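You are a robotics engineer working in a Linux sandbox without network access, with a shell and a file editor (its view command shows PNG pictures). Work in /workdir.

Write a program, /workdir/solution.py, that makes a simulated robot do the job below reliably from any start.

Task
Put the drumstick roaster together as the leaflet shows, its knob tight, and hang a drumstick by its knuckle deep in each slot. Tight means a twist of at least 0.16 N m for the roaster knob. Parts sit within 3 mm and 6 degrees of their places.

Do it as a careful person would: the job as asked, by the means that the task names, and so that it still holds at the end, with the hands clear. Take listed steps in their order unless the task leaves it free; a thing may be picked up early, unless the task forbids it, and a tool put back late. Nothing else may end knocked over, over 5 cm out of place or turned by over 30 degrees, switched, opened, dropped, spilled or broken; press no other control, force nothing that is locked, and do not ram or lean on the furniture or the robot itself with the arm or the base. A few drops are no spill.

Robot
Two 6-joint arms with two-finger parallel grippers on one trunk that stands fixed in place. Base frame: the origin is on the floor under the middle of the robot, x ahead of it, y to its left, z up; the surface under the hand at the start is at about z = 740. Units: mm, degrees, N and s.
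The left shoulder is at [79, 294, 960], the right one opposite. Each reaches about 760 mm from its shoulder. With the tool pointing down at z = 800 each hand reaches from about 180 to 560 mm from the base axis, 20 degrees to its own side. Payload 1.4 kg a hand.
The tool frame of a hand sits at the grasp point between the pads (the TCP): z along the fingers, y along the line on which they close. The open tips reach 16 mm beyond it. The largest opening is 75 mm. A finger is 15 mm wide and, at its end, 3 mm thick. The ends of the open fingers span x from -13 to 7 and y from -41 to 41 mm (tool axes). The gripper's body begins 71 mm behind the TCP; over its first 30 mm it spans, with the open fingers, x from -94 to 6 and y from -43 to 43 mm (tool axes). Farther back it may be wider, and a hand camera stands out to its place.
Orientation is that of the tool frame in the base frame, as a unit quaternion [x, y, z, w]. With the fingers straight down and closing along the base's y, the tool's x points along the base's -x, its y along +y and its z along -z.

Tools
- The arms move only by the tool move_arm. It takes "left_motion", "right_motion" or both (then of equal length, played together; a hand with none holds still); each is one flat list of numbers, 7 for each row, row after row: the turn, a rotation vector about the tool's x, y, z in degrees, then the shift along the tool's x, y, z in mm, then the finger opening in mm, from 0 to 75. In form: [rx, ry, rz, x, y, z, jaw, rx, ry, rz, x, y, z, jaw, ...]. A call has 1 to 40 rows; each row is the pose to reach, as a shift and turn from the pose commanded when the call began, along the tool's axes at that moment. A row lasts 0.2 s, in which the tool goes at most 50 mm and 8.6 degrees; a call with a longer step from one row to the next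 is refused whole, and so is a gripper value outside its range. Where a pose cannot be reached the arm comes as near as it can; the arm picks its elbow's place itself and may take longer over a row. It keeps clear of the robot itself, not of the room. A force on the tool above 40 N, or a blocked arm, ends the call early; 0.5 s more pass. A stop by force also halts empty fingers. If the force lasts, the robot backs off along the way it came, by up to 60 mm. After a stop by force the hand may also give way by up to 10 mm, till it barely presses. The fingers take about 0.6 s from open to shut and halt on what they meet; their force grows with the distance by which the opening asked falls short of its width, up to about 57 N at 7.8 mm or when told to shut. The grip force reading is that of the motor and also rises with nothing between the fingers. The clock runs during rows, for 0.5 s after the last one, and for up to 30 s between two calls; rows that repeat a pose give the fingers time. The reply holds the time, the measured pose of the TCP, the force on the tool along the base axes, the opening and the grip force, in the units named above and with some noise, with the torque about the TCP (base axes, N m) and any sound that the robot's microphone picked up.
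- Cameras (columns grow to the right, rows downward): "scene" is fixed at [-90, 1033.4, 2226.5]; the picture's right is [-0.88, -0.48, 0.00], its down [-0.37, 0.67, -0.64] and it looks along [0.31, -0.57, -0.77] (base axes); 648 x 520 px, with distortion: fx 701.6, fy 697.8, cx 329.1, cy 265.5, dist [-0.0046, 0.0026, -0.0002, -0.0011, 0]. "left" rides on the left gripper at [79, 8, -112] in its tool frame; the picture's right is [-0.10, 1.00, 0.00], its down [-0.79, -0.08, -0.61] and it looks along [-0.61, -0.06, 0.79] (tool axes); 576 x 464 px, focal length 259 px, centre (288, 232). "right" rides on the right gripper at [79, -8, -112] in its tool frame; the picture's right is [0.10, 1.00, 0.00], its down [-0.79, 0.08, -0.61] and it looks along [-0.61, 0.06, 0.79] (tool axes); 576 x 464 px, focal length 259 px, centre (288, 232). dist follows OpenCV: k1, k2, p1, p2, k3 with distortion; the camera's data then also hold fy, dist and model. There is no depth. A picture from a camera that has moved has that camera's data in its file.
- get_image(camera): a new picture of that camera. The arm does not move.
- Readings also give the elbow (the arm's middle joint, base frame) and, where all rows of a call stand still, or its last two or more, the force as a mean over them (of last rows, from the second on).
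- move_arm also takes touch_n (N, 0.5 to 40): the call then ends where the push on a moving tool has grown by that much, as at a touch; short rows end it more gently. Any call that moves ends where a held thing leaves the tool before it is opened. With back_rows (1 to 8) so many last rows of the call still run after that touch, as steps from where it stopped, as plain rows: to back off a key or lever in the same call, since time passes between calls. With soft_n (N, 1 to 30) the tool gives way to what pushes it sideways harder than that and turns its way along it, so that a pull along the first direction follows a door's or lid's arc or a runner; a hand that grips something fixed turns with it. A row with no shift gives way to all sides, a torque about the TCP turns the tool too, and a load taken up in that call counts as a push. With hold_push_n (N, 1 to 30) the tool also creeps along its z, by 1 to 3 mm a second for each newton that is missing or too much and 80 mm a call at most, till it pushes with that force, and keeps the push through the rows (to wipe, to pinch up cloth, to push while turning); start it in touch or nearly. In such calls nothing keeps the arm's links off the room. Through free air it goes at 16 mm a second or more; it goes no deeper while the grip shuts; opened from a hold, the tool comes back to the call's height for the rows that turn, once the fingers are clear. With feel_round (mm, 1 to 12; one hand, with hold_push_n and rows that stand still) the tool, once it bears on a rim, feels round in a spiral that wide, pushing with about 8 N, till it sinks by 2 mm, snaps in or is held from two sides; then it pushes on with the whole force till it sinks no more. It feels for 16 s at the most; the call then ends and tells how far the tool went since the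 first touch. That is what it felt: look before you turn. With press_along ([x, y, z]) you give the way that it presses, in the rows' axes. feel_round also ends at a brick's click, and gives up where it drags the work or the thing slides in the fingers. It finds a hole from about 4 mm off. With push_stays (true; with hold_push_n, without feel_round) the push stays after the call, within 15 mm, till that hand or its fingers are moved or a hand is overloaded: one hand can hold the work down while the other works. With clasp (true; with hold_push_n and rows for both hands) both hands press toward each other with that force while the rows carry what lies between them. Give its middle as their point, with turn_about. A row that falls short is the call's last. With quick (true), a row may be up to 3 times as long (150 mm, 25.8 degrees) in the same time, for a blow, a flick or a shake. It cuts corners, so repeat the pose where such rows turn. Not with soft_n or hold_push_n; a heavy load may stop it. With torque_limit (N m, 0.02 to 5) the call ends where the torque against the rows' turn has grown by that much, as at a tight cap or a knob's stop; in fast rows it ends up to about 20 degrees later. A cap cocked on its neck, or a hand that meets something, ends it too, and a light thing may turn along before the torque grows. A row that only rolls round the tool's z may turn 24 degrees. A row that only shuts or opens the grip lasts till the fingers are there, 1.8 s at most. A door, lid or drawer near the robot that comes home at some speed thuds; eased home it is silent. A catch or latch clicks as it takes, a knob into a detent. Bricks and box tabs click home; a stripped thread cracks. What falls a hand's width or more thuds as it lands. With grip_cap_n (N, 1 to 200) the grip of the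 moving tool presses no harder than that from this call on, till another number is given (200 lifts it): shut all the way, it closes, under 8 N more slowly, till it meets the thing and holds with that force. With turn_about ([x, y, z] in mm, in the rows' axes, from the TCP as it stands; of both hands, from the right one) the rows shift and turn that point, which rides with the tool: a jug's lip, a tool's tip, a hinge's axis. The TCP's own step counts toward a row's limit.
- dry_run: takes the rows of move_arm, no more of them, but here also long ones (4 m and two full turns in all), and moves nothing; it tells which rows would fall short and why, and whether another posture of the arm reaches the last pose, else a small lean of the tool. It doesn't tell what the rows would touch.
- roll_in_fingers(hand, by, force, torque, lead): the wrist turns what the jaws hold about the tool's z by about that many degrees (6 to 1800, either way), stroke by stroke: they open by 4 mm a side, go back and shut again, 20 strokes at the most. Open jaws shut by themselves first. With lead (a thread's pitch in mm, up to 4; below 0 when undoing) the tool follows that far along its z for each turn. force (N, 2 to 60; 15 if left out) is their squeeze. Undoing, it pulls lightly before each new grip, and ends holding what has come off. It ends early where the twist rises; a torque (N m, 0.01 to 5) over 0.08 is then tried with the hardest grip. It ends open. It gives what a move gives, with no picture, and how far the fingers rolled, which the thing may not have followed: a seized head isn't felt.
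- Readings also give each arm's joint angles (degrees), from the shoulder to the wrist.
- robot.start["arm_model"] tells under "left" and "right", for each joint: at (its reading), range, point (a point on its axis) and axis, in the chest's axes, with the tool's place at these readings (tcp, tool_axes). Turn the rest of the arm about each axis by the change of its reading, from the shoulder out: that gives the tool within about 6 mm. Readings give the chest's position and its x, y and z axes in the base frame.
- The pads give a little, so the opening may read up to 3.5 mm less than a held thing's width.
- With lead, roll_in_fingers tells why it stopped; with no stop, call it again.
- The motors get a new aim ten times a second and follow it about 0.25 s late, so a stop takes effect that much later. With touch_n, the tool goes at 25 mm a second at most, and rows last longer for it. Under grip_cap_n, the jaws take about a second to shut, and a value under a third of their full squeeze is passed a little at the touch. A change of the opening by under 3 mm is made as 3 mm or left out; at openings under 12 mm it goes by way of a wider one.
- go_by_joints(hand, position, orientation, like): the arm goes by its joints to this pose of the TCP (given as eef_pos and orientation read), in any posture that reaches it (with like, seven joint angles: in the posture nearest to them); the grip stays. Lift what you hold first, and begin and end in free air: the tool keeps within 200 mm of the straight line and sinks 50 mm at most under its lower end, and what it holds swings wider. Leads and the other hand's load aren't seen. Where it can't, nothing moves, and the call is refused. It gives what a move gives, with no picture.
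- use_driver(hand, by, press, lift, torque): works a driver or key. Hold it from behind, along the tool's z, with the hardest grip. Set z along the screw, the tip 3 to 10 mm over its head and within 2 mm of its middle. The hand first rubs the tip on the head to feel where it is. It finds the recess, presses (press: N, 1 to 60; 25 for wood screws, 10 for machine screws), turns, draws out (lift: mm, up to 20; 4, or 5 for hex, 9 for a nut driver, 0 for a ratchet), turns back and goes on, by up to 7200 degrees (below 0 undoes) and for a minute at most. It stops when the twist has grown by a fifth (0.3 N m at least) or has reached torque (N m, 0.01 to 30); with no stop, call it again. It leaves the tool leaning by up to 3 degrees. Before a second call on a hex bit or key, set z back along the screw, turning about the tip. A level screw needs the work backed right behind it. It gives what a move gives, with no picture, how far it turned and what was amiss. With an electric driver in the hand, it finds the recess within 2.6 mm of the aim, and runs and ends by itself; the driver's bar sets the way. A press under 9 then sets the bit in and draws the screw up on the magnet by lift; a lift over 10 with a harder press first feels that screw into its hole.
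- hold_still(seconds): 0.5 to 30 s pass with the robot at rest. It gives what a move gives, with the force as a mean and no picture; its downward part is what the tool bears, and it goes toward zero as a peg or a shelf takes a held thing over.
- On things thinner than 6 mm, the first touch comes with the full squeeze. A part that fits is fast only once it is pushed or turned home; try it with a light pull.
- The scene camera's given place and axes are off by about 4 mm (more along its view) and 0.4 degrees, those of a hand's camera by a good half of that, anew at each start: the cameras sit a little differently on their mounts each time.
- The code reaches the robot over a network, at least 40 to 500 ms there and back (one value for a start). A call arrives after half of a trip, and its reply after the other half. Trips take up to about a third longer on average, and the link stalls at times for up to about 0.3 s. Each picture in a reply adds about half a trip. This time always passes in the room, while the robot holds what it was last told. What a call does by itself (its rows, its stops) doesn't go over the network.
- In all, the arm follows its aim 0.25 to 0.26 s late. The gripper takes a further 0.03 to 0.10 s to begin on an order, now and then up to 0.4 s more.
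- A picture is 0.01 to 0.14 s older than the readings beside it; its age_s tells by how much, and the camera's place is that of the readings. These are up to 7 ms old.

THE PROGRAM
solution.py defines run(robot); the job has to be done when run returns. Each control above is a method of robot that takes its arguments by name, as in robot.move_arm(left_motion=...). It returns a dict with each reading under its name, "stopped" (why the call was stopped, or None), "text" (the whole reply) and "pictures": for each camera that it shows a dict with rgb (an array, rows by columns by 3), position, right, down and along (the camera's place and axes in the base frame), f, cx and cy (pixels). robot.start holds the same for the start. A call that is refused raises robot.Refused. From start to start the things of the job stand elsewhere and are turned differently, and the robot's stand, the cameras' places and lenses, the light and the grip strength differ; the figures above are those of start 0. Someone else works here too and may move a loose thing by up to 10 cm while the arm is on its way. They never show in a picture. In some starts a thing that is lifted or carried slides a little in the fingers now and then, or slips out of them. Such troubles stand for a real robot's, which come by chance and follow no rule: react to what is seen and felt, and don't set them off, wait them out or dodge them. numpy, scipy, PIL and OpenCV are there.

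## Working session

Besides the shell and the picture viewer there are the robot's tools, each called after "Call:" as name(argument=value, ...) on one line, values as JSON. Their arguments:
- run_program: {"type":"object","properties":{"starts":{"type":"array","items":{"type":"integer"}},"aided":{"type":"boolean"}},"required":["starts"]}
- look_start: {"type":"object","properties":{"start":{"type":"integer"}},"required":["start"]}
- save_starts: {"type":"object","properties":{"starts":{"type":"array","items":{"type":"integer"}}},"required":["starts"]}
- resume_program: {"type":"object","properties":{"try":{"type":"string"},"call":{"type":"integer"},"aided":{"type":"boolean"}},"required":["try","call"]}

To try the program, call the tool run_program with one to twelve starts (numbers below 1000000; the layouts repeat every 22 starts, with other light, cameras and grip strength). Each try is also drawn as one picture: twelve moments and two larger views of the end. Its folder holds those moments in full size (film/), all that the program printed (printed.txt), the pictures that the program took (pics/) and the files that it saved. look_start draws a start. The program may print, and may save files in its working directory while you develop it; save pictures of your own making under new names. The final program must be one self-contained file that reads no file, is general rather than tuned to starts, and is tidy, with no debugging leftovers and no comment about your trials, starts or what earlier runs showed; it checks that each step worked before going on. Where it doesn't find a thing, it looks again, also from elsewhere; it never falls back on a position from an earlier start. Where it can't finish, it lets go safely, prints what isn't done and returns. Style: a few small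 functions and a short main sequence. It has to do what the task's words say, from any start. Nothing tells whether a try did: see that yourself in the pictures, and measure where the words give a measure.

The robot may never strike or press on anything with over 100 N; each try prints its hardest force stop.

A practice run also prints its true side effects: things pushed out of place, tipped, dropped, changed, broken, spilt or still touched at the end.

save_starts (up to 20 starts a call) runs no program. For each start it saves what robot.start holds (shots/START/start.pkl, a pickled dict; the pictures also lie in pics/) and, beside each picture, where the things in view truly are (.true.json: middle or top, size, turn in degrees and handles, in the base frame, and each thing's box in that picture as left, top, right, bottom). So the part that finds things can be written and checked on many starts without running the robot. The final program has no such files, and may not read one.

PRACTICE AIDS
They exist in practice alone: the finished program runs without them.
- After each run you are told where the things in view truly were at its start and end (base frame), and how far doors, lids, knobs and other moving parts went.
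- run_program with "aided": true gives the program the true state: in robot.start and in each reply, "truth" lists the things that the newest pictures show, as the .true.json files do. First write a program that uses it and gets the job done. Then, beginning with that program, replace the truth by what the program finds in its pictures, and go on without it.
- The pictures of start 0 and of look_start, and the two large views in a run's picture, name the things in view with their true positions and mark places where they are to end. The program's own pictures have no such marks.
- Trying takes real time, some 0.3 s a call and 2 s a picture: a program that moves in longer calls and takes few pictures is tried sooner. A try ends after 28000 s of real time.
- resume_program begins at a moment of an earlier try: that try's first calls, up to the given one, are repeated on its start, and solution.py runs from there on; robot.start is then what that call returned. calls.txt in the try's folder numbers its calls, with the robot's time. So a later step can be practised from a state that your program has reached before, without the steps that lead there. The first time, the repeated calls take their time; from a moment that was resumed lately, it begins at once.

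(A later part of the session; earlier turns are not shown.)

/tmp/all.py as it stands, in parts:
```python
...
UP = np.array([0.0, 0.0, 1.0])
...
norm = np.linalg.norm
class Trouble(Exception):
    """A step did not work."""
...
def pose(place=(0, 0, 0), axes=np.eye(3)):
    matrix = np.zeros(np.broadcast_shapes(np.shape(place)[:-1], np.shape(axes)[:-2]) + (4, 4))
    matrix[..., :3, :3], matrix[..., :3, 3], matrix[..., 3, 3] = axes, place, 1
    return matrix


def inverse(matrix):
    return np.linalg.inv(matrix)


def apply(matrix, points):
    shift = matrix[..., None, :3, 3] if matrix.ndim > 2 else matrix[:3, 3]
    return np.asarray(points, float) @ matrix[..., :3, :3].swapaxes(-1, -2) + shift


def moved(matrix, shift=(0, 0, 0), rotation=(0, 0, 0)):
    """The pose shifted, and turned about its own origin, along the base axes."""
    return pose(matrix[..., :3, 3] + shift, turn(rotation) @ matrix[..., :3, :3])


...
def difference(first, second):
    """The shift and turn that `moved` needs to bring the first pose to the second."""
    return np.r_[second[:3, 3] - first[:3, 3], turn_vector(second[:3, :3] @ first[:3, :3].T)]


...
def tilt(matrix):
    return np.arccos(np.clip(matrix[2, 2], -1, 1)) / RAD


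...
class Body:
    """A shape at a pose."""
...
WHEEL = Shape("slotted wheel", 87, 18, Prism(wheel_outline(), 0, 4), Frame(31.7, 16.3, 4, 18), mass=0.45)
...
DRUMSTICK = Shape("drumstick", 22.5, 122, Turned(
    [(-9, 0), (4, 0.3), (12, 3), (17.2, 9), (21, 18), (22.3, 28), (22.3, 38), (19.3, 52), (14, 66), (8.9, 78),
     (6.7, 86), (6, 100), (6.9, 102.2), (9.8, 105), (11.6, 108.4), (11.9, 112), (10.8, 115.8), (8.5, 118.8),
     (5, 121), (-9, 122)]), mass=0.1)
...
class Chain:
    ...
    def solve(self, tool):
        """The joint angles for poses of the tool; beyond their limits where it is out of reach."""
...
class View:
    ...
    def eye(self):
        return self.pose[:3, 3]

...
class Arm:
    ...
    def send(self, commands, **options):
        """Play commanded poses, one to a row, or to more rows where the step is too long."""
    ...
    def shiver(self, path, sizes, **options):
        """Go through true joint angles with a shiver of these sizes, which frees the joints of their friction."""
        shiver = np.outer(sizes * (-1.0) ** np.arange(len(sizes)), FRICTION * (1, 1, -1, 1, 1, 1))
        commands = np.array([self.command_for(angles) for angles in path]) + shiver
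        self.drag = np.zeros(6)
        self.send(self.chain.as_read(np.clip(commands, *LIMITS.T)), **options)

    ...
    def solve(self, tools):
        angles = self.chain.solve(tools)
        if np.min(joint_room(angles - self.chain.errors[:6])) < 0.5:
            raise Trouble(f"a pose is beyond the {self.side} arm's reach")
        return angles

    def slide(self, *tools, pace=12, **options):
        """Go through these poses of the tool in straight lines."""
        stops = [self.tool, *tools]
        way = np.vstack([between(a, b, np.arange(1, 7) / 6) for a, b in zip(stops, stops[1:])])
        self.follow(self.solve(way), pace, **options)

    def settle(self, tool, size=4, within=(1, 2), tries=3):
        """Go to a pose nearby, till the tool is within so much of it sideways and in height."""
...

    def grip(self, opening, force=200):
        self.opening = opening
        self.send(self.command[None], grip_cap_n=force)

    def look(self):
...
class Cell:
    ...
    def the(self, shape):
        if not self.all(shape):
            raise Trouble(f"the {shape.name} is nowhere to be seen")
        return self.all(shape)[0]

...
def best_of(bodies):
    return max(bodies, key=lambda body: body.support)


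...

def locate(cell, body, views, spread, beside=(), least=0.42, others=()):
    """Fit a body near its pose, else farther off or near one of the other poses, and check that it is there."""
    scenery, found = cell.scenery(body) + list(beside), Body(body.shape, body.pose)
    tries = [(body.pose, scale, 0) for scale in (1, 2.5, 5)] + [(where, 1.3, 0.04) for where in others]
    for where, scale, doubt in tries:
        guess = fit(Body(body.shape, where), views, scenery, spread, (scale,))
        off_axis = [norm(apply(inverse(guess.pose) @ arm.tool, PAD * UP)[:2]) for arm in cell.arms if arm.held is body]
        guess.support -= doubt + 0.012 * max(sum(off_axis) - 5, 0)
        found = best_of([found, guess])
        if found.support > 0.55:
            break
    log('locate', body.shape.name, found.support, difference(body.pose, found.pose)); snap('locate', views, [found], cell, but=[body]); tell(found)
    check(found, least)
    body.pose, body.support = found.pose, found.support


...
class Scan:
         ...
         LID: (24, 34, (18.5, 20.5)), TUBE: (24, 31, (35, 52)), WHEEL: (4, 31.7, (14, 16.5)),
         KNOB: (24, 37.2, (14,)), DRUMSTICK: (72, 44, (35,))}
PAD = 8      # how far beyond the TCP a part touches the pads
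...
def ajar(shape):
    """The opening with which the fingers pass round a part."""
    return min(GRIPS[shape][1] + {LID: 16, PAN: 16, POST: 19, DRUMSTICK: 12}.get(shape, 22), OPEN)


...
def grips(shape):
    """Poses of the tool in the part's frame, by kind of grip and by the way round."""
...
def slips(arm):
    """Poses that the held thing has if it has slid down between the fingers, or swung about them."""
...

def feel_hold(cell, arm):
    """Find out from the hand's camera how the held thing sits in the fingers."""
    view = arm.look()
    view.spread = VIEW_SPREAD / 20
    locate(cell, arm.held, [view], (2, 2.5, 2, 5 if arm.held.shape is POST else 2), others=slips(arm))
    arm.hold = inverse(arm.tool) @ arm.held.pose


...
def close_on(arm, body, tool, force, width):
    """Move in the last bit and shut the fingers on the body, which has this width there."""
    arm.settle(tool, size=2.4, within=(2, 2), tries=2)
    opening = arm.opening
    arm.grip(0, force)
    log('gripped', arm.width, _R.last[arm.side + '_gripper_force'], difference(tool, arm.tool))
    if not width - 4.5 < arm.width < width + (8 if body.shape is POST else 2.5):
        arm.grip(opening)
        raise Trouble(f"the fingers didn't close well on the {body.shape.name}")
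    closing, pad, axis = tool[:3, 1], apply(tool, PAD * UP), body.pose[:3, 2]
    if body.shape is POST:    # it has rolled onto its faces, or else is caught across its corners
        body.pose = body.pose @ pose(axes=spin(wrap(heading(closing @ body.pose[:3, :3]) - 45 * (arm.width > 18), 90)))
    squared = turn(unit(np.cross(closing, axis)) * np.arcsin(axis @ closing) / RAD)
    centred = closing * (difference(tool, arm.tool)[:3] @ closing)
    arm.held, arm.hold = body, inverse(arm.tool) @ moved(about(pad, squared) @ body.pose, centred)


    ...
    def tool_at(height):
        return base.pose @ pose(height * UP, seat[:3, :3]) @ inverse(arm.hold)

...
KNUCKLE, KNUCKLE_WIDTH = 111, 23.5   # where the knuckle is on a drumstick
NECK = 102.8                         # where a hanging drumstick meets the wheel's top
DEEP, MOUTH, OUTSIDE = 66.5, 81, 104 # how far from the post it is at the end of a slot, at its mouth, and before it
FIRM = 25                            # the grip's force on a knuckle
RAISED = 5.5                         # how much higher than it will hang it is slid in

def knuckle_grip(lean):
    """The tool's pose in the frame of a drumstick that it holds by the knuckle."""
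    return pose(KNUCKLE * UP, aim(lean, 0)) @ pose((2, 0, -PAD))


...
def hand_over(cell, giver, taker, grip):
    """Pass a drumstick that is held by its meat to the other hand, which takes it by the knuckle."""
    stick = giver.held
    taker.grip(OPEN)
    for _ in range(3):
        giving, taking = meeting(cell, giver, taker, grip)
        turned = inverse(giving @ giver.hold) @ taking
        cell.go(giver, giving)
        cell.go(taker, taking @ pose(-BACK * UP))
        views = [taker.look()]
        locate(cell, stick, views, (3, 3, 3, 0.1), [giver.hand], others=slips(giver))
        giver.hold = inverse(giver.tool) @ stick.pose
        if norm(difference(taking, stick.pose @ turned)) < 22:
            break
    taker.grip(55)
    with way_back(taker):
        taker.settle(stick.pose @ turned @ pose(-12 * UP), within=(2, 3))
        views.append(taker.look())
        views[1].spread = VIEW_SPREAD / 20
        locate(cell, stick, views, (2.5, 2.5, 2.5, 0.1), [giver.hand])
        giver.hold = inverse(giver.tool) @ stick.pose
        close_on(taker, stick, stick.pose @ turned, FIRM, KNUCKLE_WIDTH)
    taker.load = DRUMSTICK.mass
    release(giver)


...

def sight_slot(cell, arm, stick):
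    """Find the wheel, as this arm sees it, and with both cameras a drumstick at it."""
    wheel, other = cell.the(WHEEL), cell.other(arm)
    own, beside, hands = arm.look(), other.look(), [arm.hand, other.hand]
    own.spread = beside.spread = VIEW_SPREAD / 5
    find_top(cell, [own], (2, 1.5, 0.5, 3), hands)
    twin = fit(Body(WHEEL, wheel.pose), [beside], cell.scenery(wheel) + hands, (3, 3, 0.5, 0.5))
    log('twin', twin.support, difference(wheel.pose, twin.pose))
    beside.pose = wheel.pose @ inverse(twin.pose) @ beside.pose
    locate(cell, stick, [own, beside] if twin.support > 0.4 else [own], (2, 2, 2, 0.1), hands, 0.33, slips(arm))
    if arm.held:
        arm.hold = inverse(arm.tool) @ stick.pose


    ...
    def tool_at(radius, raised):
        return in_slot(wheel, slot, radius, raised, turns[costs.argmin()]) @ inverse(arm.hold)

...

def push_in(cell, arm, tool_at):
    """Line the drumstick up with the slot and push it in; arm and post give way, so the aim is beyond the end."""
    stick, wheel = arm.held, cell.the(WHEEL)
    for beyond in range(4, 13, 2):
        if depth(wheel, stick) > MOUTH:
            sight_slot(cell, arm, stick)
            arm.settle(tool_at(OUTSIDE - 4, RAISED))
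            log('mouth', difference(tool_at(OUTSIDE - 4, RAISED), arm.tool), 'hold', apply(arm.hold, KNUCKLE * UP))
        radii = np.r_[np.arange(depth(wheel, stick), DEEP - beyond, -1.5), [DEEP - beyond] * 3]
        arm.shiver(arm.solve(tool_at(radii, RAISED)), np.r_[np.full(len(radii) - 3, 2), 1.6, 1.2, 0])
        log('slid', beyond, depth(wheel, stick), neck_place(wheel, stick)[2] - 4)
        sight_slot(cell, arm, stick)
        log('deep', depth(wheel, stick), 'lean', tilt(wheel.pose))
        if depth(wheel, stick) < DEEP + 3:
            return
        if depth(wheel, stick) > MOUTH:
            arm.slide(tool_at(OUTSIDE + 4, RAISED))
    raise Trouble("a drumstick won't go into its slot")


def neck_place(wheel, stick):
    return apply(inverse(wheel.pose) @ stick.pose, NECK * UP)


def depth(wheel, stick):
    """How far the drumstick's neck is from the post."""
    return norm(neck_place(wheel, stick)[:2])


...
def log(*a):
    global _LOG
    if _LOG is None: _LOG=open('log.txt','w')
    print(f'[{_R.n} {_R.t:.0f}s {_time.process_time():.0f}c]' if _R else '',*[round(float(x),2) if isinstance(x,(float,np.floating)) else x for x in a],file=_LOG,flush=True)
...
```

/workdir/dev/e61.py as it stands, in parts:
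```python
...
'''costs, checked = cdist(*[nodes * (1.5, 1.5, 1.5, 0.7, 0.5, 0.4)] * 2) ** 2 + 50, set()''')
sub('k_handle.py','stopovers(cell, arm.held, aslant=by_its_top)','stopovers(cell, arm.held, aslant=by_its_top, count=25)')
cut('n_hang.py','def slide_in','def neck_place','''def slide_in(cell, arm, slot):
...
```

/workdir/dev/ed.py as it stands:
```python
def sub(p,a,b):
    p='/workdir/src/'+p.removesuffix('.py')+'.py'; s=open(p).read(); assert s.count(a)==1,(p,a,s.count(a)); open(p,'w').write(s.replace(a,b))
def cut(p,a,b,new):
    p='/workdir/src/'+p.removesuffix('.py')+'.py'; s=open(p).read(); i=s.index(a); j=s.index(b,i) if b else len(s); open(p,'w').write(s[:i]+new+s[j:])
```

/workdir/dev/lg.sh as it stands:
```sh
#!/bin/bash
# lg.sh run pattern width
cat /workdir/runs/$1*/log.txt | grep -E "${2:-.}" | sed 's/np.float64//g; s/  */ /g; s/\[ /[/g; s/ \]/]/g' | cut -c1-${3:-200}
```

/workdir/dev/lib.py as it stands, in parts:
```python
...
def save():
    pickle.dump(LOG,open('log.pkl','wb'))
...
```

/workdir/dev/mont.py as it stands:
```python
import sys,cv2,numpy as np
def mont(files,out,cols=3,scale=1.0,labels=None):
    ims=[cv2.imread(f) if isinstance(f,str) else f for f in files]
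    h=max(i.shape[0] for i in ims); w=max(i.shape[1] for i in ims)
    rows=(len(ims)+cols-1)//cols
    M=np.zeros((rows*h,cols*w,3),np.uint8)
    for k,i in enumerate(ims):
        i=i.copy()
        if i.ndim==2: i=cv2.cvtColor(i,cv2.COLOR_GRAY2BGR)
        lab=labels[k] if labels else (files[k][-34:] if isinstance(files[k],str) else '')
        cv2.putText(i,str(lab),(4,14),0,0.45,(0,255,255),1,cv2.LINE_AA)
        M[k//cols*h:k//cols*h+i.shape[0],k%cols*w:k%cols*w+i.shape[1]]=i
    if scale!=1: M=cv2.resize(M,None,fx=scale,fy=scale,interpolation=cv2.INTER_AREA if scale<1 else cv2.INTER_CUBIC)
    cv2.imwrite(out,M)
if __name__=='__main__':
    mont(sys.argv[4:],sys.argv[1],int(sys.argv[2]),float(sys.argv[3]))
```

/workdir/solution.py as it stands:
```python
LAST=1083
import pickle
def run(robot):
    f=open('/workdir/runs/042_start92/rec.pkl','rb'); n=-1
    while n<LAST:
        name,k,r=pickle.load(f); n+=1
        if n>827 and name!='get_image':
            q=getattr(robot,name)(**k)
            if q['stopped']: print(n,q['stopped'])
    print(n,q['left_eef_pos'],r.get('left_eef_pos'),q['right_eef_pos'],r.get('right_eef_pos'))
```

```bash
cd /workdir/dev; cat > e900.py <<'EOF'
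from ed import *
# 1
sub('g_arm','''    def grip(self, opening, force=200):
        self.opening = opening
        self.send(self.command[None], grip_cap_n=force)
''','''    def grip(self, opening, **options):
        self.opening = opening
        self.send(self.command[None], **options)
''')
sub('k_handle','    arm.grip(0, force)\n','    arm.grip(0, grip_cap_n=force)\n')
sub('m_knob','    arm.grip(0, force)\n','    arm.grip(0, grip_cap_n=force)\n')
# 6
sub('j_grip','DRUMSTICK: (72, 44, (35,))','DRUMSTICK: (72, 43, (35,))')
sub('j_grip','POST: 19, DRUMSTICK: 12}','POST: 19, DRUMSTICK: 13}')
# 5
sub('k_handle','''        feel_hold(cell, arm)
    with contextlib.suppress(Trouble):
        arm.slide(goal @''','''        feel_hold(cell, arm)
    if norm(difference(goal, arm.held.pose)[3:]) > 25:    # it has swung in the fingers
        goal = moved(arm.held.pose, -45 * UP)
    with contextlib.suppress(Trouble):
        arm.slide(goal @''')
# 4
sub('n_hang','locate(cell, stick, views, (3, 3, 3, 0.1), [giver.hand], others=slips(giver))','locate(cell, stick, views, (3, 3, 3, 0.1), [giver.hand], 0.33, slips(giver))')
sub('n_hang','locate(cell, stick, views, (2.5, 2.5, 2.5, 0.1), [giver.hand])','locate(cell, stick, views, (2.5, 2.5, 2.5, 0.1), [giver.hand], 0.33)')
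# 3
sub('i_find','''def locate(cell, body, views, spread, beside=(), least=0.42, others=()):
    """Fit a body near its pose, else farther off or near one of the other poses, and check that it is there."""
''','''def off_the_pads(arm, where):
    """How far the held thing would be from the middle of the pads, if it had this pose."""
    pad = apply(inverse(where) @ arm.tool, PAD * UP)
    return norm(pad - KNUCKLE * UP if arm.held.shape is DRUMSTICK and arm.width < 30 else pad[:2])


def locate(cell, body, views, spread, beside=(), least=0.42, others=(), enough=0.55):
    """Fit a body near its pose, else farther off or near one of the other poses, and check that it is there."""
''')
sub('i_find','''        off_axis = [norm(apply(inverse(guess.pose) @ arm.tool, PAD * UP)[:2]) for arm in cell.arms if arm.held is body]
        guess.support -= doubt + 0.012 * max(sum(off_axis) - 5, 0)
        found = best_of([found, guess])
        if found.support > 0.55:
''','''        misfit = sum(off_the_pads(arm, guess.pose) for arm in cell.arms if arm.held is body)
        guess.support -= doubt + 0.012 * max(misfit - 5, 0)
        found = best_of([found, guess])
        if found.support > enough:
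''')
sub('n_hang','''def sight_slot(cell, arm, stick):
    """Find the wheel, as this arm sees it, and with both cameras a drumstick at it."""
''','''def sight_slot(cell, arm, stick, least=0.33, enough=0.55):
    """Find the wheel, as this arm sees it, and with both cameras a drumstick at it."""
''')
sub('n_hang','''    locate(cell, stick, [own, beside] if twin.support > 0.4 else [own], (2, 2, 2, 0.1), hands, 0.33, slips(arm))
''','''    views = [own, beside] if twin.support > 0.4 else [own]
    locate(cell, stick, views, (2, 2, 2, 0.1), hands, least, slips(arm), enough)
''')
# 2
cut('n_hang','def push_in(','def neck_place(','''def push_in(cell, arm, tool_at):
    """Line the drumstick up with the slot and push it in; arm and post give way, so the aim is beyond the end."""
    stick, wheel = arm.held, cell.the(WHEEL)
    for attempt, beyond in enumerate(range(4, 13, 2)):
        if depth(wheel, stick) > MOUTH:
            sight_slot(cell, arm, stick)
            arm.settle(tool_at(OUTSIDE - 4, headroom(arm, attempt)))
            log('mouth', difference(tool_at(OUTSIDE - 4, headroom(arm, attempt)), arm.tool), 'hold', apply(arm.hold, KNUCKLE * UP), 'raised', headroom(arm, attempt))
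        radii = np.r_[np.arange(depth(wheel, stick), DEEP - beyond, -1.5), [DEEP - beyond] * 3]
        arm.shiver(arm.solve(tool_at(radii, headroom(arm, attempt))), np.r_[np.full(len(radii) - 3, 2), 1.6, 1.2, 0])
        log('slid', beyond, depth(wheel, stick), neck_place(wheel, stick)[2] - 4)
        sight_slot(cell, arm, stick, least=0.25, enough=0.28)    # much of it is hidden now
        log('deep', depth(wheel, stick), 'lean', tilt(wheel.pose))
        if depth(wheel, stick) < DEEP + 3:
            return
        if depth(wheel, stick) > MOUTH:
            arm.slide(tool_at(OUTSIDE + 4, headroom(arm, attempt)))
    raise Trouble("a drumstick won't go into its slot")


def headroom(arm, attempt):
    """How much higher than it will hang the held drumstick is slid in, so that the fingertips clear the wheel."""
    tips = apply(inverse(arm.hold), list(itertools.product((-7, 7), (-12, 12), (16,))))
    return min(np.clip(NECK + 3 - tips[:, 2].min(), RAISED, 10.5) + 1.5 * attempt, 11.5)


''')
sub('n_hang','RAISED = 5.5                         # how much higher than it will hang it is slid in','RAISED = 5.5                         # how much higher than it will hang it is slid in, at least')
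EOF
python e900.py; cat env.py | head -40; cat t64.py; grep -n "grip(" ../src/*.py | grep -v "def \|knuckle_grip"
```

```text
import sys,pickle,glob,json,time,os
exec(compile(''.join(open(f).read() for f in sorted(glob.glob(os.environ.get('SRC','/workdir/src')+'/*.py'))+['/workdir/dev/tail.py']),'/tmp/all.py','exec'))
open('/tmp/all.py','w').write(''.join(open(f).read() for f in sorted(glob.glob(os.environ.get('SRC','/workdir/src')+'/*.py'))+['/workdir/dev/tail.py']))
sys.path.insert(0,'/workdir/dev')
from mont import mont
_LOG=sys.stdout
Chain.frame=np.eye(4)
load=_load; dump=_dump
def truth(s):
    T={}
    for k in (s%22,s%22+22):
      for f in glob.glob(f'/workdir/shots/{k}/pics/*.true.json'):
        for t in json.load(open(f))['things']: T[(t['name'],tuple(t['centre']))]=t
    return list(T.values())
def root(*a): return np.diag(np.array(a,float))
class Mock:
    class Refused(Exception): pass
    def __init__(s,n):
        s.start=pickle.load(open(f'/workdir/shots/{n}/start.pkl','rb')); s.T={k:read_pose(s.start,k) for k in('left','right')}; s.w={'left':75,'right':75}; s.t=0; s.n=0; s.pics=0
        s.ch={k:Chain(s.start,k) for k in s.T}
    def reply(s):
        r={'stopped':None,'text':'','time':s.t}
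        for k,T in s.T.items(): r.update({k+'_eef_pos':T[:3,3],k+'_orientation':Rotation.from_matrix(T[:3,:3]).as_quat(),k+'_grip_width':s.w[k],k+'_wrist_force':[0,0,0],k+'_torque':[0,0,0],k+'_gripper_force':0})
        return r
    def move_arm(s,**k):
        s.n+=1
        for side in s.T:
            if side+'_motion' in k:
                R=np.array(k[side+'_motion']).reshape(-1,7); P=pose(R[:,3:6],turn(R[:,:3])); Q=np.concatenate([np.eye(4)[None],P]); D=inverse(Q[:-1])@Q[1:]
                assert len(R)<=40 and norm(D[:,:3,3],axis=1).max()<=50 and norm(turn_vector(D),axis=1).max()<=8.6,(norm(D[:,:3,3],axis=1).max(),norm(turn_vector(D),axis=1).max())
                s.T[side]=s.T[side]@P[-1]; s.w[side]=R[-1,6]; s.t+=len(R)*.2+.8
        return s.reply()
    def get_image(s,camera):
        s.pics+=1; C=s.T[camera]@s.ch[camera].mount
        return {'text':'','pictures':{camera:{**s.start['pictures'][camera],'position':C[:3,3],'right':C[:3,0],'down':C[:3,1],'along':C[:3,2]}}}
def near(views,p,n=3): 
    vs=[v for v in views if v.inside(v.project(p),20) and in_sight(p[None],v.eye,[v.hand])[0]]
    return sorted(vs,key=lambda v:norm(v.eye-p))[:n]
def defaults(f):
    import inspect; return {k:v.default for k,v in inspect.signature(f).parameters.items()}
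import re,glob,numpy as np
rows=[]
for f in sorted(glob.glob('/workdir/runs/0*/log.txt')):
    cur=None
    for l in open(f):
        m=re.search(r'HANG slot (\d) lean ([\d.]+)',l)
        if m: cur=dict(run=f.split('/')[3],slot=int(m[1]),lean=float(m[2]),n=0,call=l.split()[0][1:],deep=[],h=[],jump=0); rows.append(cur); continue
        if cur is None: continue
        m=re.search(r'mouth .* hold \[(.*)\]',l)
        if m: cur['hold']=np.array(m[1].split(),float)
        m=re.search(r'slid (\d+) ([-\d.]+) ([-\d.]+)',l)
        if m: cur['n']+=1; cur['h'].append(float(m[3])); cur['slid']=float(m[2])
        m=re.search(r'deep ([-\d.]+) lean ([-\d.]+)',l)
        if m: cur['deep'].append(float(m[1])); cur['wl']=float(m[2])
        m=re.search(r'locate drumstick ([\d.]+) \[(.*)\]',l)
        if m and cur['n']>len(cur['deep']): cur['jump']=max(cur['jump'],np.linalg.norm(np.array(m[2].split(),float)[:3]))
        if 'HUNG' in l or 'TROUBLE' in l: cur=None
rows=[r for r in rows if 'hold' in r]
H=np.array([r['hold'] for r in rows]); print(len(rows),'hold mean',H.mean(0).round(1),'sd',H.std(0).round(1),np.percentile(H[:,2],[0,5,25,50,75,95,100]))
print('pushes',np.bincount([r['n'] for r in rows]),'jumps',np.percentile([r['jump'] for r in rows],[50,75,90,95,99,100]).round(1),'h',np.percentile([r['h'][0] for r in rows],[0,5,50,95,100]))
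for r in rows:
    if r['n']>2 or r['jump']>7 or r['hold'][2]<4.5: print(r['run'],r['call'],'slot',r['slot'],'lean',r['lean'],'hold',r['hold'],'deep',r['deep'],'h',r['h'][:2],'jump',round(r['jump'],1),'wl',r.get('wl'))
../src/k_handle.py:75:    arm.grip(OPEN)
../src/k_handle.py:83:    arm.grip(min(ajar(body.shape), width + 22))
../src/k_handle.py:93:    arm.grip(0, grip_cap_n=force)
../src/k_handle.py:96:        arm.grip(opening)
../src/k_handle.py:125:    arm.grip(min(arm.width + 17, OPEN))
../src/m_knob.py:104:    arm.grip(0, grip_cap_n=force)
../src/m_knob.py:118:    arm.grip(50)
../src/m_knob.py:138:    arm.grip(50)
../src/n_hang.py:67:    taker.grip(OPEN)
../src/n_hang.py:78:    taker.grip(55)
../src/n_hang.py:218:    arm.grip(KNUCKLE_WIDTH + 22)
```

```bash
cd /workdir/dev; cat > t70.py <<'EOF'
from env import *
print(grips(DRUMSTICK).shape, ajar(DRUMSTICK))
if 'headroom' in globals():
  class A: pass
  for lean in (15,30,45):
    a=A(); a.hold=inverse(knuckle_grip(lean)); b=A(); b.hold=pose((0,0,-5))@a.hold
    print(lean,[round(float(headroom(a,k)),1) for k in range(5)], [round(float(headroom(b,k)),1) for k in range(3)], apply(b.hold,KNUCKLE*UP))
    a.tool=np.eye(4); a.held=Body(DRUMSTICK,a.hold); a.width=22; print(off_the_pads(a,a.hold), off_the_pads(a,b.hold))
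EOF
python t70.py; SRC=/tmp/src_042 python t70.py; python final.py /tmp/final.py; cat x1.py; df -h /workdir | tail -1; du -sh ../runs
```

```text
(10, 72, 4, 4) 56
15 [5.5, 7.0, 8.5, 10.0, 11.5] [9.7, 11.2, 11.5] [-2.  0.  3.]
2.0000000000000018 5.385164807134505
30 [6.2, 7.7, 9.2, 10.7, 11.5] [10.5, 11.5, 11.5] [-2.  0.  3.]
2.0000000000000018 5.385164807134478
45 [6.8, 8.3, 9.8, 11.3, 11.5] [10.4, 11.5, 11.5] [-2.  0.  3.]
2.0000000000000018 5.385164807134518
(10, 72, 4, 4) 56
undefined []
unused names ['run']
unused attrs set()
unused in edges {'eye'}
unused in edges {'eye'}
2173 lines; >120: 0 max 120 functions 213
longest [(35, 'route'), (31, 'adjust'), (30, 'fit_part'), (28, '__init__'), (27, 'refine'), (24, 'hand_over'), (23, 'search'), (23, 'plan_draw'), (21, 'stroke'), (21, 'slide_in')]
_Cell=Cell
def run(robot, _run=run):
    global _R
    _R=_Rec(robot); _run(_R); log('END')
/dev/vda        252G   48G   34G  59% /
46G	../runs
```

```bash
cd /workdir; grep -c "headroom\|off_the_pads" src/n_hang.py src/i_find.py; rm -rf /tmp/src_047; cp -r src /tmp/src_047; dev/build.sh dev/x1.py; ls runs | tail -3; df -h /workdir | tail -1; pgrep -af python | cut -c1-100 | head
```

```text
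src/n_hang.py:5
src/i_find.py:2
2290 solution.py
044_start92
045_start85
046_start92
/dev/vda        252G   48G   34G  59% /
```

Call:
run_program(starts=[106,109,110,114,115,116], aided=true)

```text
start 106: the program ran to its end; ended at 1958 s after 850 calls; force stops 0; side effects: none; picture: runs/047_start106/film.png
truly, at the start (base frame, mm): roaster pan middle [504.0, -159.0, 758.0], turned 3.0 degrees; roaster post middle [342.0, -603.0, 830.0], turned 116.0 degrees; smoke cup middle [295.0, -62.0, 756.0], turned 132.0 degrees; smoke cup lid middle [353.0, -518.0, 750.0], turned 151.0 degrees; spacer tube middle [302.0, -239.0, 775.0], turned -138.0 degrees; slotted wheel middle [502.0, -376.0, 761.0], turned -91.0 degrees; chicken drumstick middle [383.0, 323.0, 762.0], turned 136.0 degrees; chicken drumstick middle [445.0, 298.0, 762.0], turned -41.0 degrees; chicken drumstick middle [508.0, 273.0, 762.0], turned 132.0 degrees; chicken drumstick middle [570.0, 248.0, 762.0], turned -41.0 degrees; chicken drumstick middle [330.0, 191.0, 762.0], turned 137.0 degrees; chicken drumstick middle [393.0, 166.0, 762.0], turned -47.0 degrees; chicken drumstick middle [455.0, 141.0, 762.0], turned 140.0 degrees; chicken drumstick middle [517.0, 116.0, 762.0], turned -45.0 degrees; roaster knob middle [364.0, -318.0, 753.0], turned -21.0 degrees; sheet pan middle [450.0, 219.0, 746.0], turned -112.0 degrees
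truly, at the end (base frame, mm): roaster pan middle [431.0, -153.0, 758.0], turned 5.0 degrees; smoke cup middle [432.0, -154.0, 796.0], turned 55.0 degrees; smoke cup lid middle [432.0, -153.0, 816.0], turned -149.0 degrees; spacer tube middle [431.0, -154.0, 862.0], turned 172.0 degrees; slotted wheel middle [431.0, -153.0, 906.0], turned -89.0 degrees; chicken drumstick middle [477.0, -106.0, 855.0], turned -119.0 degrees; chicken drumstick middle [497.0, -152.0, 855.0], turned -105.0 degrees; chicken drumstick middle [364.0, -154.0, 855.0], turned -131.0 degrees; chicken drumstick middle [431.0, -220.0, 855.0], turned -85.0 degrees; chicken drumstick middle [479.0, -199.0, 855.0], turned -151.0 degrees; chicken drumstick middle [385.0, -201.0, 855.0], turned -121.0 degrees; chicken drumstick middle [383.0, -107.0, 855.0], turned -147.0 degrees; chicken drumstick middle [429.0, -87.0, 855.0], turned -95.0 degrees; roaster knob middle [431.0, -153.0, 929.0], turned 7.0 degrees; post holder middle [520.0, -520.0, 759.0], turned -90.0 degrees; wheel rest middle [502.0, -376.0, 746.0], turned -91.0 degrees
Starting over: the right arm was stopped: stopped in row 7 (right hand): the held thing left the tool; the commanded pose is now the measured one
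The roaster is put together, and a drumstick hangs in each slot.

start 109: the program ran to its end; ended at 1921 s after 746 calls; force stops 0; side effects: none; picture: runs/047_start109/film.png
truly, at the start (base frame, mm): roaster pan middle [554.0, 25.0, 758.0], turned -93.0 degrees; roaster post middle [613.0, -386.0, 830.0], turned -92.0 degrees; smoke cup middle [372.0, -213.0, 756.0], turned -157.0 degrees; smoke cup lid middle [362.0, -444.0, 750.0], turned -92.0 degrees; spacer tube middle [402.0, -347.0, 775.0], turned -43.0 degrees; slotted wheel middle [542.0, -220.0, 761.0], turned -85.0 degrees; chicken drumstick middle [382.0, 426.0, 762.0], turned 157.0 degrees; chicken drumstick middle [449.0, 424.0, 762.0], turned -20.0 degrees; chicken drumstick middle [516.0, 423.0, 762.0], turned 153.0 degrees; chicken drumstick middle [583.0, 421.0, 762.0], turned -21.0 degrees; chicken drumstick middle [379.0, 284.0, 762.0], turned 158.0 degrees; chicken drumstick middle [446.0, 282.0, 762.0], turned -26.0 degrees; chicken drumstick middle [513.0, 281.0, 762.0], turned 161.0 degrees; chicken drumstick middle [580.0, 279.0, 762.0], turned -24.0 degrees; roaster knob middle [491.0, -486.0, 753.0], turned 94.0 degrees; post holder middle [559.0, -376.0, 759.0], turned -91.0 degrees
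truly, at the end (base frame, mm): roaster pan middle [403.0, -115.0, 758.0], turned -87.0 degrees; smoke cup middle [402.0, -115.0, 796.0], turned -129.0 degrees; smoke cup lid middle [402.0, -115.0, 816.0], turned 79.0 degrees; spacer tube middle [403.0, -115.0, 862.0], turned 50.0 degrees; slotted wheel middle [403.0, -115.0, 906.0], turned -84.0 degrees; chicken drumstick middle [469.0, -108.0, 855.0], turned -172.0 degrees; chicken drumstick middle [358.0, -166.0, 855.0], turned -57.0 degrees; chicken drumstick middle [444.0, -63.0, 855.0], turned -113.0 degrees; chicken drumstick middle [351.0, -74.0, 855.0], turned -52.0 degrees; chicken drumstick middle [337.0, -120.0, 855.0], turned -114.0 degrees; chicken drumstick middle [396.0, -49.0, 855.0], turned -54.0 degrees; chicken drumstick middle [456.0, -157.0, 855.0], turned -93.0 degrees; roaster knob middle [403.0, -115.0, 929.0], turned 122.0 degrees; sheet pan middle [481.0, 353.0, 746.0], turned -91.0 degrees; post holder middle [559.0, -376.0, 759.0], turned -91.0 degrees; wheel rest middle [542.0, -220.0, 746.0], turned -85.0 degrees
The roaster is put together, and a drumstick hangs in each slot.

start 110: the program ran to its end; ended at 1713 s after 768 calls; force stops 0; side effects: none; picture: runs/047_start110/film.png
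truly, at the start (base frame, mm): roaster pan middle [536.0, 16.0, 758.0], turned -94.0 degrees; roaster post middle [503.0, -395.0, 830.0], turned 95.0 degrees; smoke cup middle [365.0, 111.0, 756.0], turned 54.0 degrees; smoke cup lid middle [415.0, -439.0, 750.0], turned 142.0 degrees; spacer tube middle [362.0, -116.0, 775.0], turned -149.0 degrees; slotted wheel middle [550.0, -230.0, 761.0], turned -90.0 degrees; chicken drumstick middle [443.0, 401.0, 762.0], turned 163.0 degrees; chicken drumstick middle [509.0, 407.0, 762.0], turned -14.0 degrees; chicken drumstick middle [576.0, 413.0, 762.0], turned 159.0 degrees; chicken drumstick middle [643.0, 418.0, 762.0], turned -14.0 degrees; chicken drumstick middle [455.0, 259.0, 762.0], turned 164.0 degrees; chicken drumstick middle [522.0, 265.0, 762.0], turned -20.0 degrees; chicken drumstick middle [589.0, 271.0, 762.0], turned 167.0 degrees; chicken drumstick middle [655.0, 277.0, 762.0], turned -18.0 degrees; roaster knob middle [421.0, -210.0, 753.0], turned -64.0 degrees; sheet pan middle [549.0, 339.0, 746.0], turned -85.0 degrees
truly, at the end (base frame, mm): roaster pan middle [409.0, -138.0, 758.0], turned -90.0 degrees; smoke cup middle [409.0, -138.0, 796.0], turned -20.0 degrees; smoke cup lid middle [408.0, -137.0, 816.0], turned -115.0 degrees; slotted wheel middle [409.0, -137.0, 906.0], turned -88.0 degrees; chicken drumstick middle [456.0, -90.0, 855.0], turned -88.0 degrees; chicken drumstick middle [363.0, -185.0, 855.0], turned -58.0 degrees; chicken drumstick middle [341.0, -141.0, 855.0], turned -119.0 degrees; chicken drumstick middle [407.0, -71.0, 855.0], turned -98.0 degrees; chicken drumstick middle [360.0, -92.0, 855.0], turned -87.0 degrees; chicken drumstick middle [476.0, -137.0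, 855.0], turned -141.0 degrees; chicken drumstick middle [457.0, -183.0, 855.0], turned -88.0 degrees; chicken drumstick middle [410.0, -204.0, 855.0], turned -116.0 degrees; roaster knob middle [409.0, -137.0, 929.0], turned 10.0 degrees; sheet pan middle [549.0, 339.0, 746.0], turned -85.0 degrees; post holder middle [560.0, -382.0, 759.0], turned -83.0 degrees
Starting over: the right arm was stopped: stopped in row 21 (right hand): the held thing left the tool; the commanded pose is now the measured one
The roaster is put together, and a drumstick hangs in each slot.

start 114: the program ran to its end; ended at 1514 s after 711 calls; force stops 0; side effects: none; picture: runs/047_start114/film.png
truly, at the start (base frame, mm): roaster pan middle [499.0, -90.0, 758.0], turned -94.0 degrees; roaster post middle [524.0, -552.0, 830.0], turned 103.0 degrees; smoke cup middle [441.0, -575.0, 756.0], turned -67.0 degrees; smoke cup lid middle [333.0, -214.0, 750.0], turned 98.0 degrees; spacer tube middle [427.0, -297.0, 775.0], turned -76.0 degrees; slotted wheel middle [550.0, -330.0, 761.0], turned -90.0 degrees; chicken drumstick middle [445.0, 319.0, 762.0], turned 168.0 degrees; chicken drumstick middle [511.0, 330.0, 762.0], turned -9.0 degrees; chicken drumstick middle [577.0, 341.0, 762.0], turned 164.0 degrees; chicken drumstick middle [643.0, 352.0, 762.0], turned -10.0 degrees; chicken drumstick middle [468.0, 179.0, 762.0], turned 169.0 degrees; chicken drumstick middle [534.0, 190.0, 762.0], turned -16.0 degrees; chicken drumstick middle [600.0, 201.0, 762.0], turned 171.0 degrees; chicken drumstick middle [667.0, 212.0, 762.0], turned -14.0 degrees; roaster knob middle [424.0, -479.0, 753.0], turned 179.0 degrees; post holder middle [570.0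, -470.0, 759.0], turned -90.0 degrees
truly, at the end (base frame, mm): roaster pan middle [427.0, -142.0, 758.0], turned -94.0 degrees; smoke cup middle [425.0, -142.0, 796.0], turned -30.0 degrees; smoke cup lid middle [425.0, -142.0, 816.0], turned 94.0 degrees; spacer tube middle [427.0, -142.0, 862.0], turned -39.0 degrees; slotted wheel middle [427.0, -142.0, 906.0], turned -96.0 degrees; chicken drumstick middle [435.0, -76.0, 855.0], turned -64.0 degrees; chicken drumstick middle [376.0, -184.0, 855.0], turned -103.0 degrees; chicken drumstick middle [493.0, -149.0, 855.0], turned -165.0 degrees; chicken drumstick middle [469.0, -193.0, 855.0], turned -73.0 degrees; chicken drumstick middle [361.0, -137.0, 855.0], turned -125.0 degrees; chicken drumstick middle [480.0, -100.0, 855.0], turned -113.0 degrees; chicken drumstick middle [419.0, -208.0, 855.0], turned -111.0 degrees; chicken drumstick middle [384.0, -91.0, 855.0], turned -62.0 degrees; roaster knob middle [427.0, -142.0, 929.0], turned -155.0 degrees; post holder middle [570.0, -470.0, 759.0], turned -90.0 degrees; wheel rest middle [550.0, -330.0, 746.0], turned -90.0 degrees
The roaster is put together, and a drumstick hangs in each slot.

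start 115: the program ran to its end; ended at 1872 s after 805 calls; force stops 0; side effects: none; picture: runs/047_start115/film.png
truly, at the start (base frame, mm): roaster pan middle [545.0, -133.0, 758.0], turned -95.0 degrees; roaster post middle [539.0, -617.0, 830.0], turned 66.0 degrees; smoke cup middle [380.0, -454.0, 756.0], turned -45.0 degrees; smoke cup lid middle [373.0, -290.0, 750.0], turned 103.0 degrees; spacer tube middle [345.0, -157.0, 775.0], turned 13.0 degrees; slotted wheel middle [550.0, -380.0, 761.0], turned -90.0 degrees; chicken drumstick middle [375.0, 276.0, 762.0], turned 151.0 degrees; chicken drumstick middle [442.0, 267.0, 762.0], turned -26.0 degrees; chicken drumstick middle [508.0, 258.0, 762.0], turned 147.0 degrees; chicken drumstick middle [575.0, 249.0, 762.0], turned -27.0 degrees; chicken drumstick middle [356.0, 135.0, 762.0], turned 151.0 degrees; chicken drumstick middle [423.0, 126.0, 762.0], turned -33.0 degrees; chicken drumstick middle [489.0, 117.0, 762.0], turned 154.0 degrees; chicken drumstick middle [556.0, 108.0, 762.0], turned -31.0 degrees; roaster knob middle [462.0, -528.0, 753.0], turned -96.0 degrees; post holder middle [570.0, -520.0, 759.0], turned -90.0 degrees
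truly, at the end (base frame, mm): roaster pan middle [444.0, -182.0, 758.0], turned -99.0 degrees; smoke cup middle [442.0, -182.0, 796.0], turned -179.0 degrees; smoke cup lid middle [442.0, -182.0, 816.0], turned 137.0 degrees; spacer tube middle [444.0, -183.0, 862.0], turned -29.0 degrees; slotted wheel middle [444.0, -182.0, 906.0], turned -101.0 degrees; chicken drumstick middle [431.0, -247.0, 855.0], turned -151.0 degrees; chicken drumstick middle [389.0, -220.0, 855.0], turned -87.0 degrees; chicken drumstick middle [456.0, -116.0, 855.0], turned -128.0 degrees; chicken drumstick middle [481.0, -237.0, 855.0], turned -124.0 degrees; chicken drumstick middle [509.0, -193.0, 855.0], turned -117.0 degrees; chicken drumstick middle [499.0, -145.0, 855.0], turned -85.0 degrees; chicken drumstick middle [377.0, -169.0, 855.0], turned -158.0 degrees; chicken drumstick middle [405.0, -127.0, 855.0], turned -128.0 degrees; roaster knob middle [444.0, -182.0, 929.0], turned -64.0 degrees; post holder middle [570.0, -520.0, 759.0], turned -90.0 degrees; wheel rest middle [550.0, -380.0, 746.0], turned -90.0 degrees
Starting over: the left arm was stopped: stopped in row 14 (left hand): the held thing left the tool; the commanded pose is now the measured one
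The roaster is put together, and a drumstick hangs in each slot.

start 116: the program ran to its end; ended at 1751 s after 750 calls; force stops 0; side effects: none; picture: runs/047_start116/film.png
truly, at the start (base frame, mm): roaster pan middle [531.0, -18.0, 758.0], turned 87.0 degrees; roaster post middle [316.0, -408.0, 830.0], turned -32.0 degrees; smoke cup middle [415.0, -348.0, 756.0], turned 16.0 degrees; smoke cup lid middle [342.0, -197.0, 750.0], turned -73.0 degrees; spacer tube middle [482.0, -446.0, 775.0], turned -65.0 degrees; slotted wheel middle [583.0, -270.0, 761.0], turned 1.0 degrees; chicken drumstick middle [430.0, 418.0, 762.0], turned 143.0 degrees; chicken drumstick middle [494.0, 400.0, 762.0], turned -34.0 degrees; chicken drumstick middle [559.0, 382.0, 762.0], turned 139.0 degrees; chicken drumstick middle [623.0, 363.0, 762.0], turned -35.0 degrees; chicken drumstick middle [391.0, 281.0, 762.0], turned 144.0 degrees; chicken drumstick middle [456.0, 263.0, 762.0], turned -41.0 degrees; chicken drumstick middle [520.0, 245.0, 762.0], turned 146.0 degrees; chicken drumstick middle [585.0, 227.0, 762.0], turned -39.0 degrees; roaster knob middle [446.0, -521.0, 753.0], turned 162.0 degrees; post holder middle [570.0, -420.0, 759.0], turned -90.0 degrees
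truly, at the end (base frame, mm): roaster pan middle [399.0, -130.0, 758.0], turned 92.0 degrees; smoke cup middle [397.0, -131.0, 796.0], turned 14.0 degrees; smoke cup lid middle [397.0, -131.0, 816.0], turned 8.0 degrees; spacer tube middle [399.0, -131.0, 862.0], turned -33.0 degrees; slotted wheel middle [398.0, -131.0, 906.0], turned 3.0 degrees; chicken drumstick middle [464.0, -127.0, 855.0], turned 173.0 degrees; chicken drumstick middle [443.0, -81.0, 855.0], turned -61.0 degrees; chicken drumstick middle [353.0, -179.0, 855.0], turned -57.0 degrees; chicken drumstick middle [348.0, -87.0, 855.0], turned -66.0 degrees; chicken drumstick middle [394.0, -63.0, 855.0], turned -90.0 degrees; chicken drumstick middle [332.0, -132.0, 855.0], turned -78.0 degrees; chicken drumstick middle [401.0, -197.0, 855.0], turned -117.0 degrees; chicken drumstick middle [448.0, -174.0, 855.0], turned -99.0 degrees; roaster knob middle [398.0, -130.0, 929.0], turned -146.0 degrees; sheet pan middle [507.0, 322.0, 746.0], turned -106.0 degrees; post holder middle [570.0, -420.0, 759.0], turned -90.0 degrees
The roaster is put together, and a drumstick hangs in each slot.
```

```bash
cd /workdir/dev; for s in 106 109 110 114 115 116; do ./lg.sh 047_start$s "NOW" 230 | tail -1 | sed 's/.* 7 / /'; done; ./lg.sh 047 "TROUBLE" 220; python t64.py | grep -v "^03\|^04[0-2]"; ./lg.sh 047 "stroke 25" 130; ls ../runs/047_start109/film; df -h /workdir | tail -1
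```

```text
 4:67.4 1:66.2 5:67.0 2:65.7 3:66.1 7:68.8 0:67.1 6:67.7
 3:66.1 6:67.4 2:66.8 7:69.2 0:67.2 1:67.6 4:66.1 5:67.8
 6:66.8 2:66.5 7:66.7 4:67.1 3:66.3 1:67.4 5:65.7 0:67.9
 7:67.2 3:67.3 2:66.7 4:67.3 0:67.0 1:67.3 5:66.8 6:67.1
 0:66.9 1:67.9 3:67.2 2:66.9 6:65.7 5:66.2 4:67.9 7:67.4
 3:66.0 2:67.5 7:66.6 0:66.6 5:66.7 4:66.5 6:65.9 1:66.9
[117 271s 113c] TROUBLE the right arm was stopped: stopped in row 7 (right hand): the held thing left the tool; the commanded pose is now the measured one [('fit_part', 1685), ('fetch', 1592), ('slide', 885), ('follow', 
[240 470s 132c] TROUBLE the right arm was stopped: stopped in row 21 (right hand): the held thing left the tool; the commanded pose is now the measured one [('<lambda>', 2174), ('draw_pan', 1805), ('slide', 885), ('follo
[505 1202s 181c] TROUBLE the left arm was stopped: stopped in row 14 (left hand): the held thing left the tool; the commanded pose is now the measured one [('hang_one', 2088), ('hand_over', 1954), ('go', 1027), ('follow'
244 hold mean [-0.9 -0.1  7.5] sd [1.8 0.4 2. ] [ 1.31    4.226   6.4275  7.4     8.6    10.3385 16.12  ]
pushes [  0 238   3   1   1   1] jumps [ 0.9  1.7  3.1  3.9  6.  12.3] h [ 2.86    3.696   5.84    8.6095 10.91  ]
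047_start106 511 slot 2 lean 30.0 hold [2.67 0.25 3.67] deep [65.63] h [7.5] jump 1.7 wl 0.53
047_start106 556 slot 7 lean 22.5 hold [5.05 0.68 1.83] deep [66.25] h [10.91] jump 0.7 wl 0.54
047_start106 647 slot 5 lean 22.5 hold [-1.27  0.13  2.04] deep [66.08] h [10.83] jump 0.3 wl 0.61
047_start106 693 slot 1 lean 30.0 hold [2.87 0.55 1.31] deep [66.19] h [9.6] jump 0.6 wl 0.53
047_start106 738 slot 0 lean 30.0 hold [0.53 1.   4.26] deep [65.51] h [9.24] jump 1.4 wl 0.62
[403 1004s 159c] stroke 25 36.3 24.9 [-0.04, -0.09, 0.3] at 4 False
[417 1027s 159c] stroke 25 36.3 25.9 [-0.09, 0.12, -0.02] at 1 True
[348 929s 186c] stroke 25 36.8 23.3 [-0.01, 0.04, -0.09] at 2 True
[376 890s 159c] stroke 25 36.5 23.2 [0.01, 0.07, -0.05] at 3 True
[323 728s 137c] stroke 25 36.6 23.5 [-0.01, -0.04, -0.02] at 1 True
[351 852s 153c] stroke 25 37.1 22.4 [0.01, -0.02, -0.05] at 1 True
[358 896s 148c] stroke 25 36.7 21.0 [-0.05, 0.04, -0.02] at 1 True
00_0s.png
01_55s.png
02_123s.png
03_204s.png
04_290s.png
05_450s.png
06_623s.png
07_922s.png
08_1077s.png
09_1341s.png
10_1571s.png
11_1921s.png
/dev/vda        252G   58G   24G  72% /
```

View /workdir/runs/047_start109/film.png

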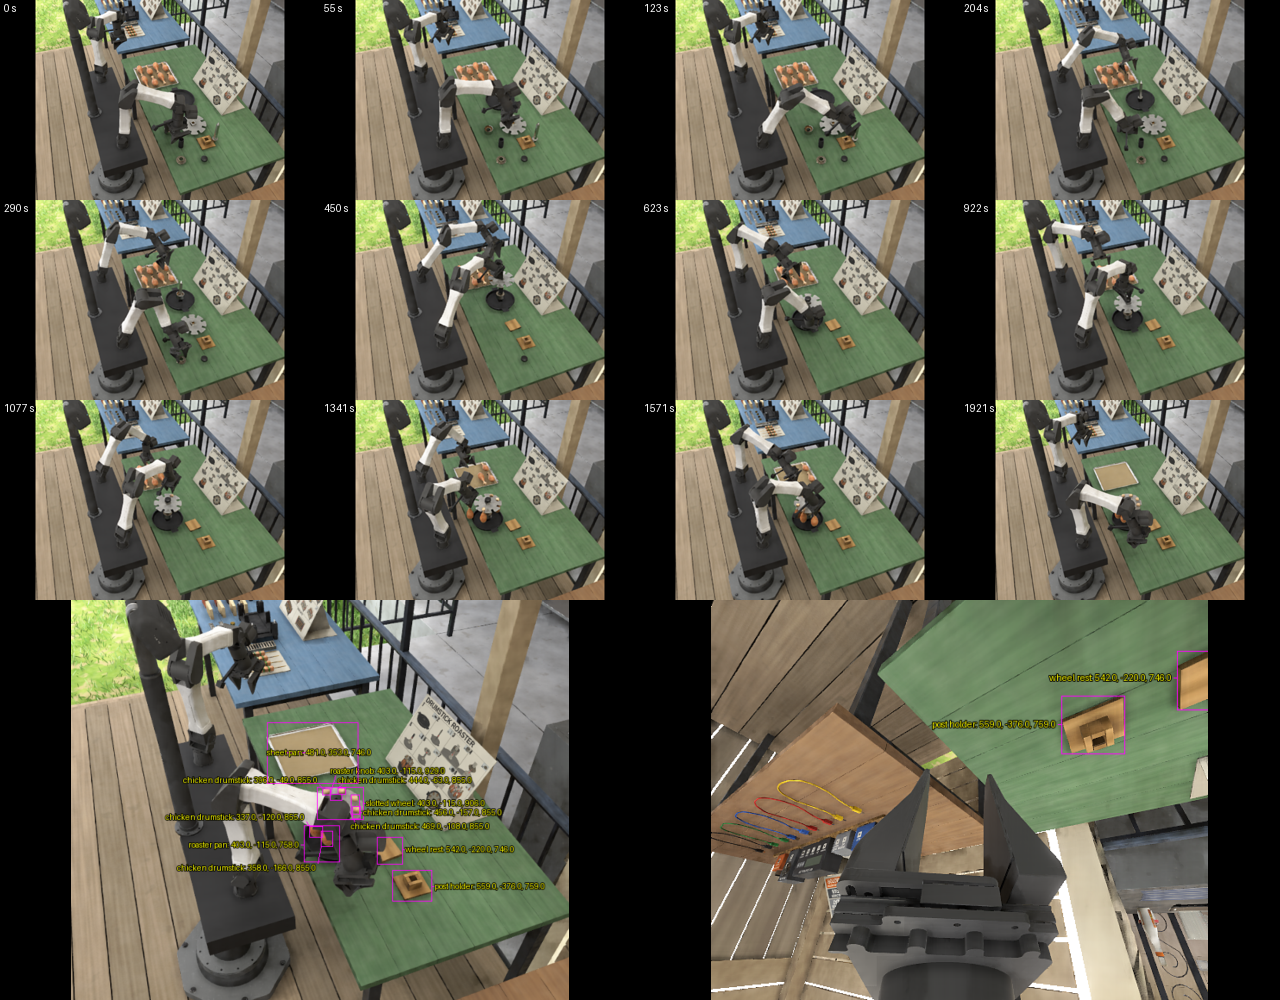

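```bash
cd /workdir; du -sh runs/047_start109/* | sort -h | tail -3; ls runs/047_start109/pics/*.png | tail -18 | xargs -n1 basename | tr '\n' ' '
python - <<'EOF'
import glob
from PIL import Image
fs=[f for f in sorted(glob.glob('/workdir/runs/047_start109/pics/*.png'),key=lambda f:int(f.split('/')[-1].split('_')[0])) if 'right' in f][-9:]
W=Image.new('RGB',(576*2,464))
for k,f in enumerate((fs[2],fs[4])): W.paste(Image.open(f),(576*k,0))
W.save('/workdir/viz/last109.png')
EOF
rm -rf runs/037_* runs/040_* runs/041_* runs/04[3-6]_*; df -h /workdir | tail -1
cd dev && python final.py /workdir/solution.py; cd ..; python -m py_compile solution.py; head -40 solution.py; grep -n "open(\|pickle\|truth\|log(\|snap(\|tell(\|checkpoint" solution.py; md5sum solution.py
```

```text
73M	runs/047_start109/cp_73.pkl
148M	runs/047_start109/rec.pkl
148M	runs/047_start109/snap
771_right.png 772_left.png 776_left.png 778_left.png 780_left.png 782_left.png 784_left.png 786_left.png 788_left.png 791_right.png 793_right.png 795_right.png 797_right.png 799_right.png 801_right.png 803_right.png 805_right.png 807_right.png /dev/vda        252G   25G   57G  31% /
undefined []
unused names ['run']
unused attrs set()
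unused in edges {'eye'}
unused in edges {'eye'}
2173 lines; >120: 0 max 120 functions 213
longest [(35, 'route'), (31, 'adjust'), (30, 'fit_part'), (28, '__init__'), (27, 'refine'), (24, 'hand_over'), (23, 'search'), (23, 'plan_draw'), (21, 'stroke'), (21, 'slide_in')]
"""Put the drumstick roaster together and hang a drumstick in each of its slots.

The arms first calibrate themselves on their own pictures. Parts are then found
by fitting their shapes to the edges in the pictures of the hand cameras.
Units: mm, degrees, N. A pose is a 4 x 4 matrix in the base frame.
"""
import contextlib
import functools
import itertools

import cv2
import numpy as np
from scipy.linalg import block_diag
from scipy.ndimage import gaussian_filter1d, maximum_filter
from scipy.sparse import coo_matrix
from scipy.sparse.csgraph import connected_components, dijkstra
from scipy.spatial import ConvexHull
from scipy.spatial.distance import cdist
from scipy.spatial.transform import Rotation

TABLE = 740.0
UP = np.array([0.0, 0.0, 1.0])
RAD = np.pi / 180
CROSS = np.cross(np.eye(3), np.eye(3)[:, None]).reshape(3, 9)
norm = np.linalg.norm


class Trouble(Exception):
    """A step did not work."""


# ---------------------------------------------------------------- geometry

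def turn(vector):
    """The matrices of rotation vectors."""
    cross = cross_matrix(np.asarray(vector, float) * RAD)
    angle = norm(vector, axis=-1)[..., None, None] / 180
    return np.eye(3) + np.sinc(angle) * cross + 0.5 * np.sinc(angle / 2) ** 2 * cross @ cross


511:        return cv2.GaussianBlur(np.log(self.rgb.astype(np.float32) + 14), (0, 0), 0.6)
d8fde9f07a3de5b8bec361905c48c348  solution.py
```

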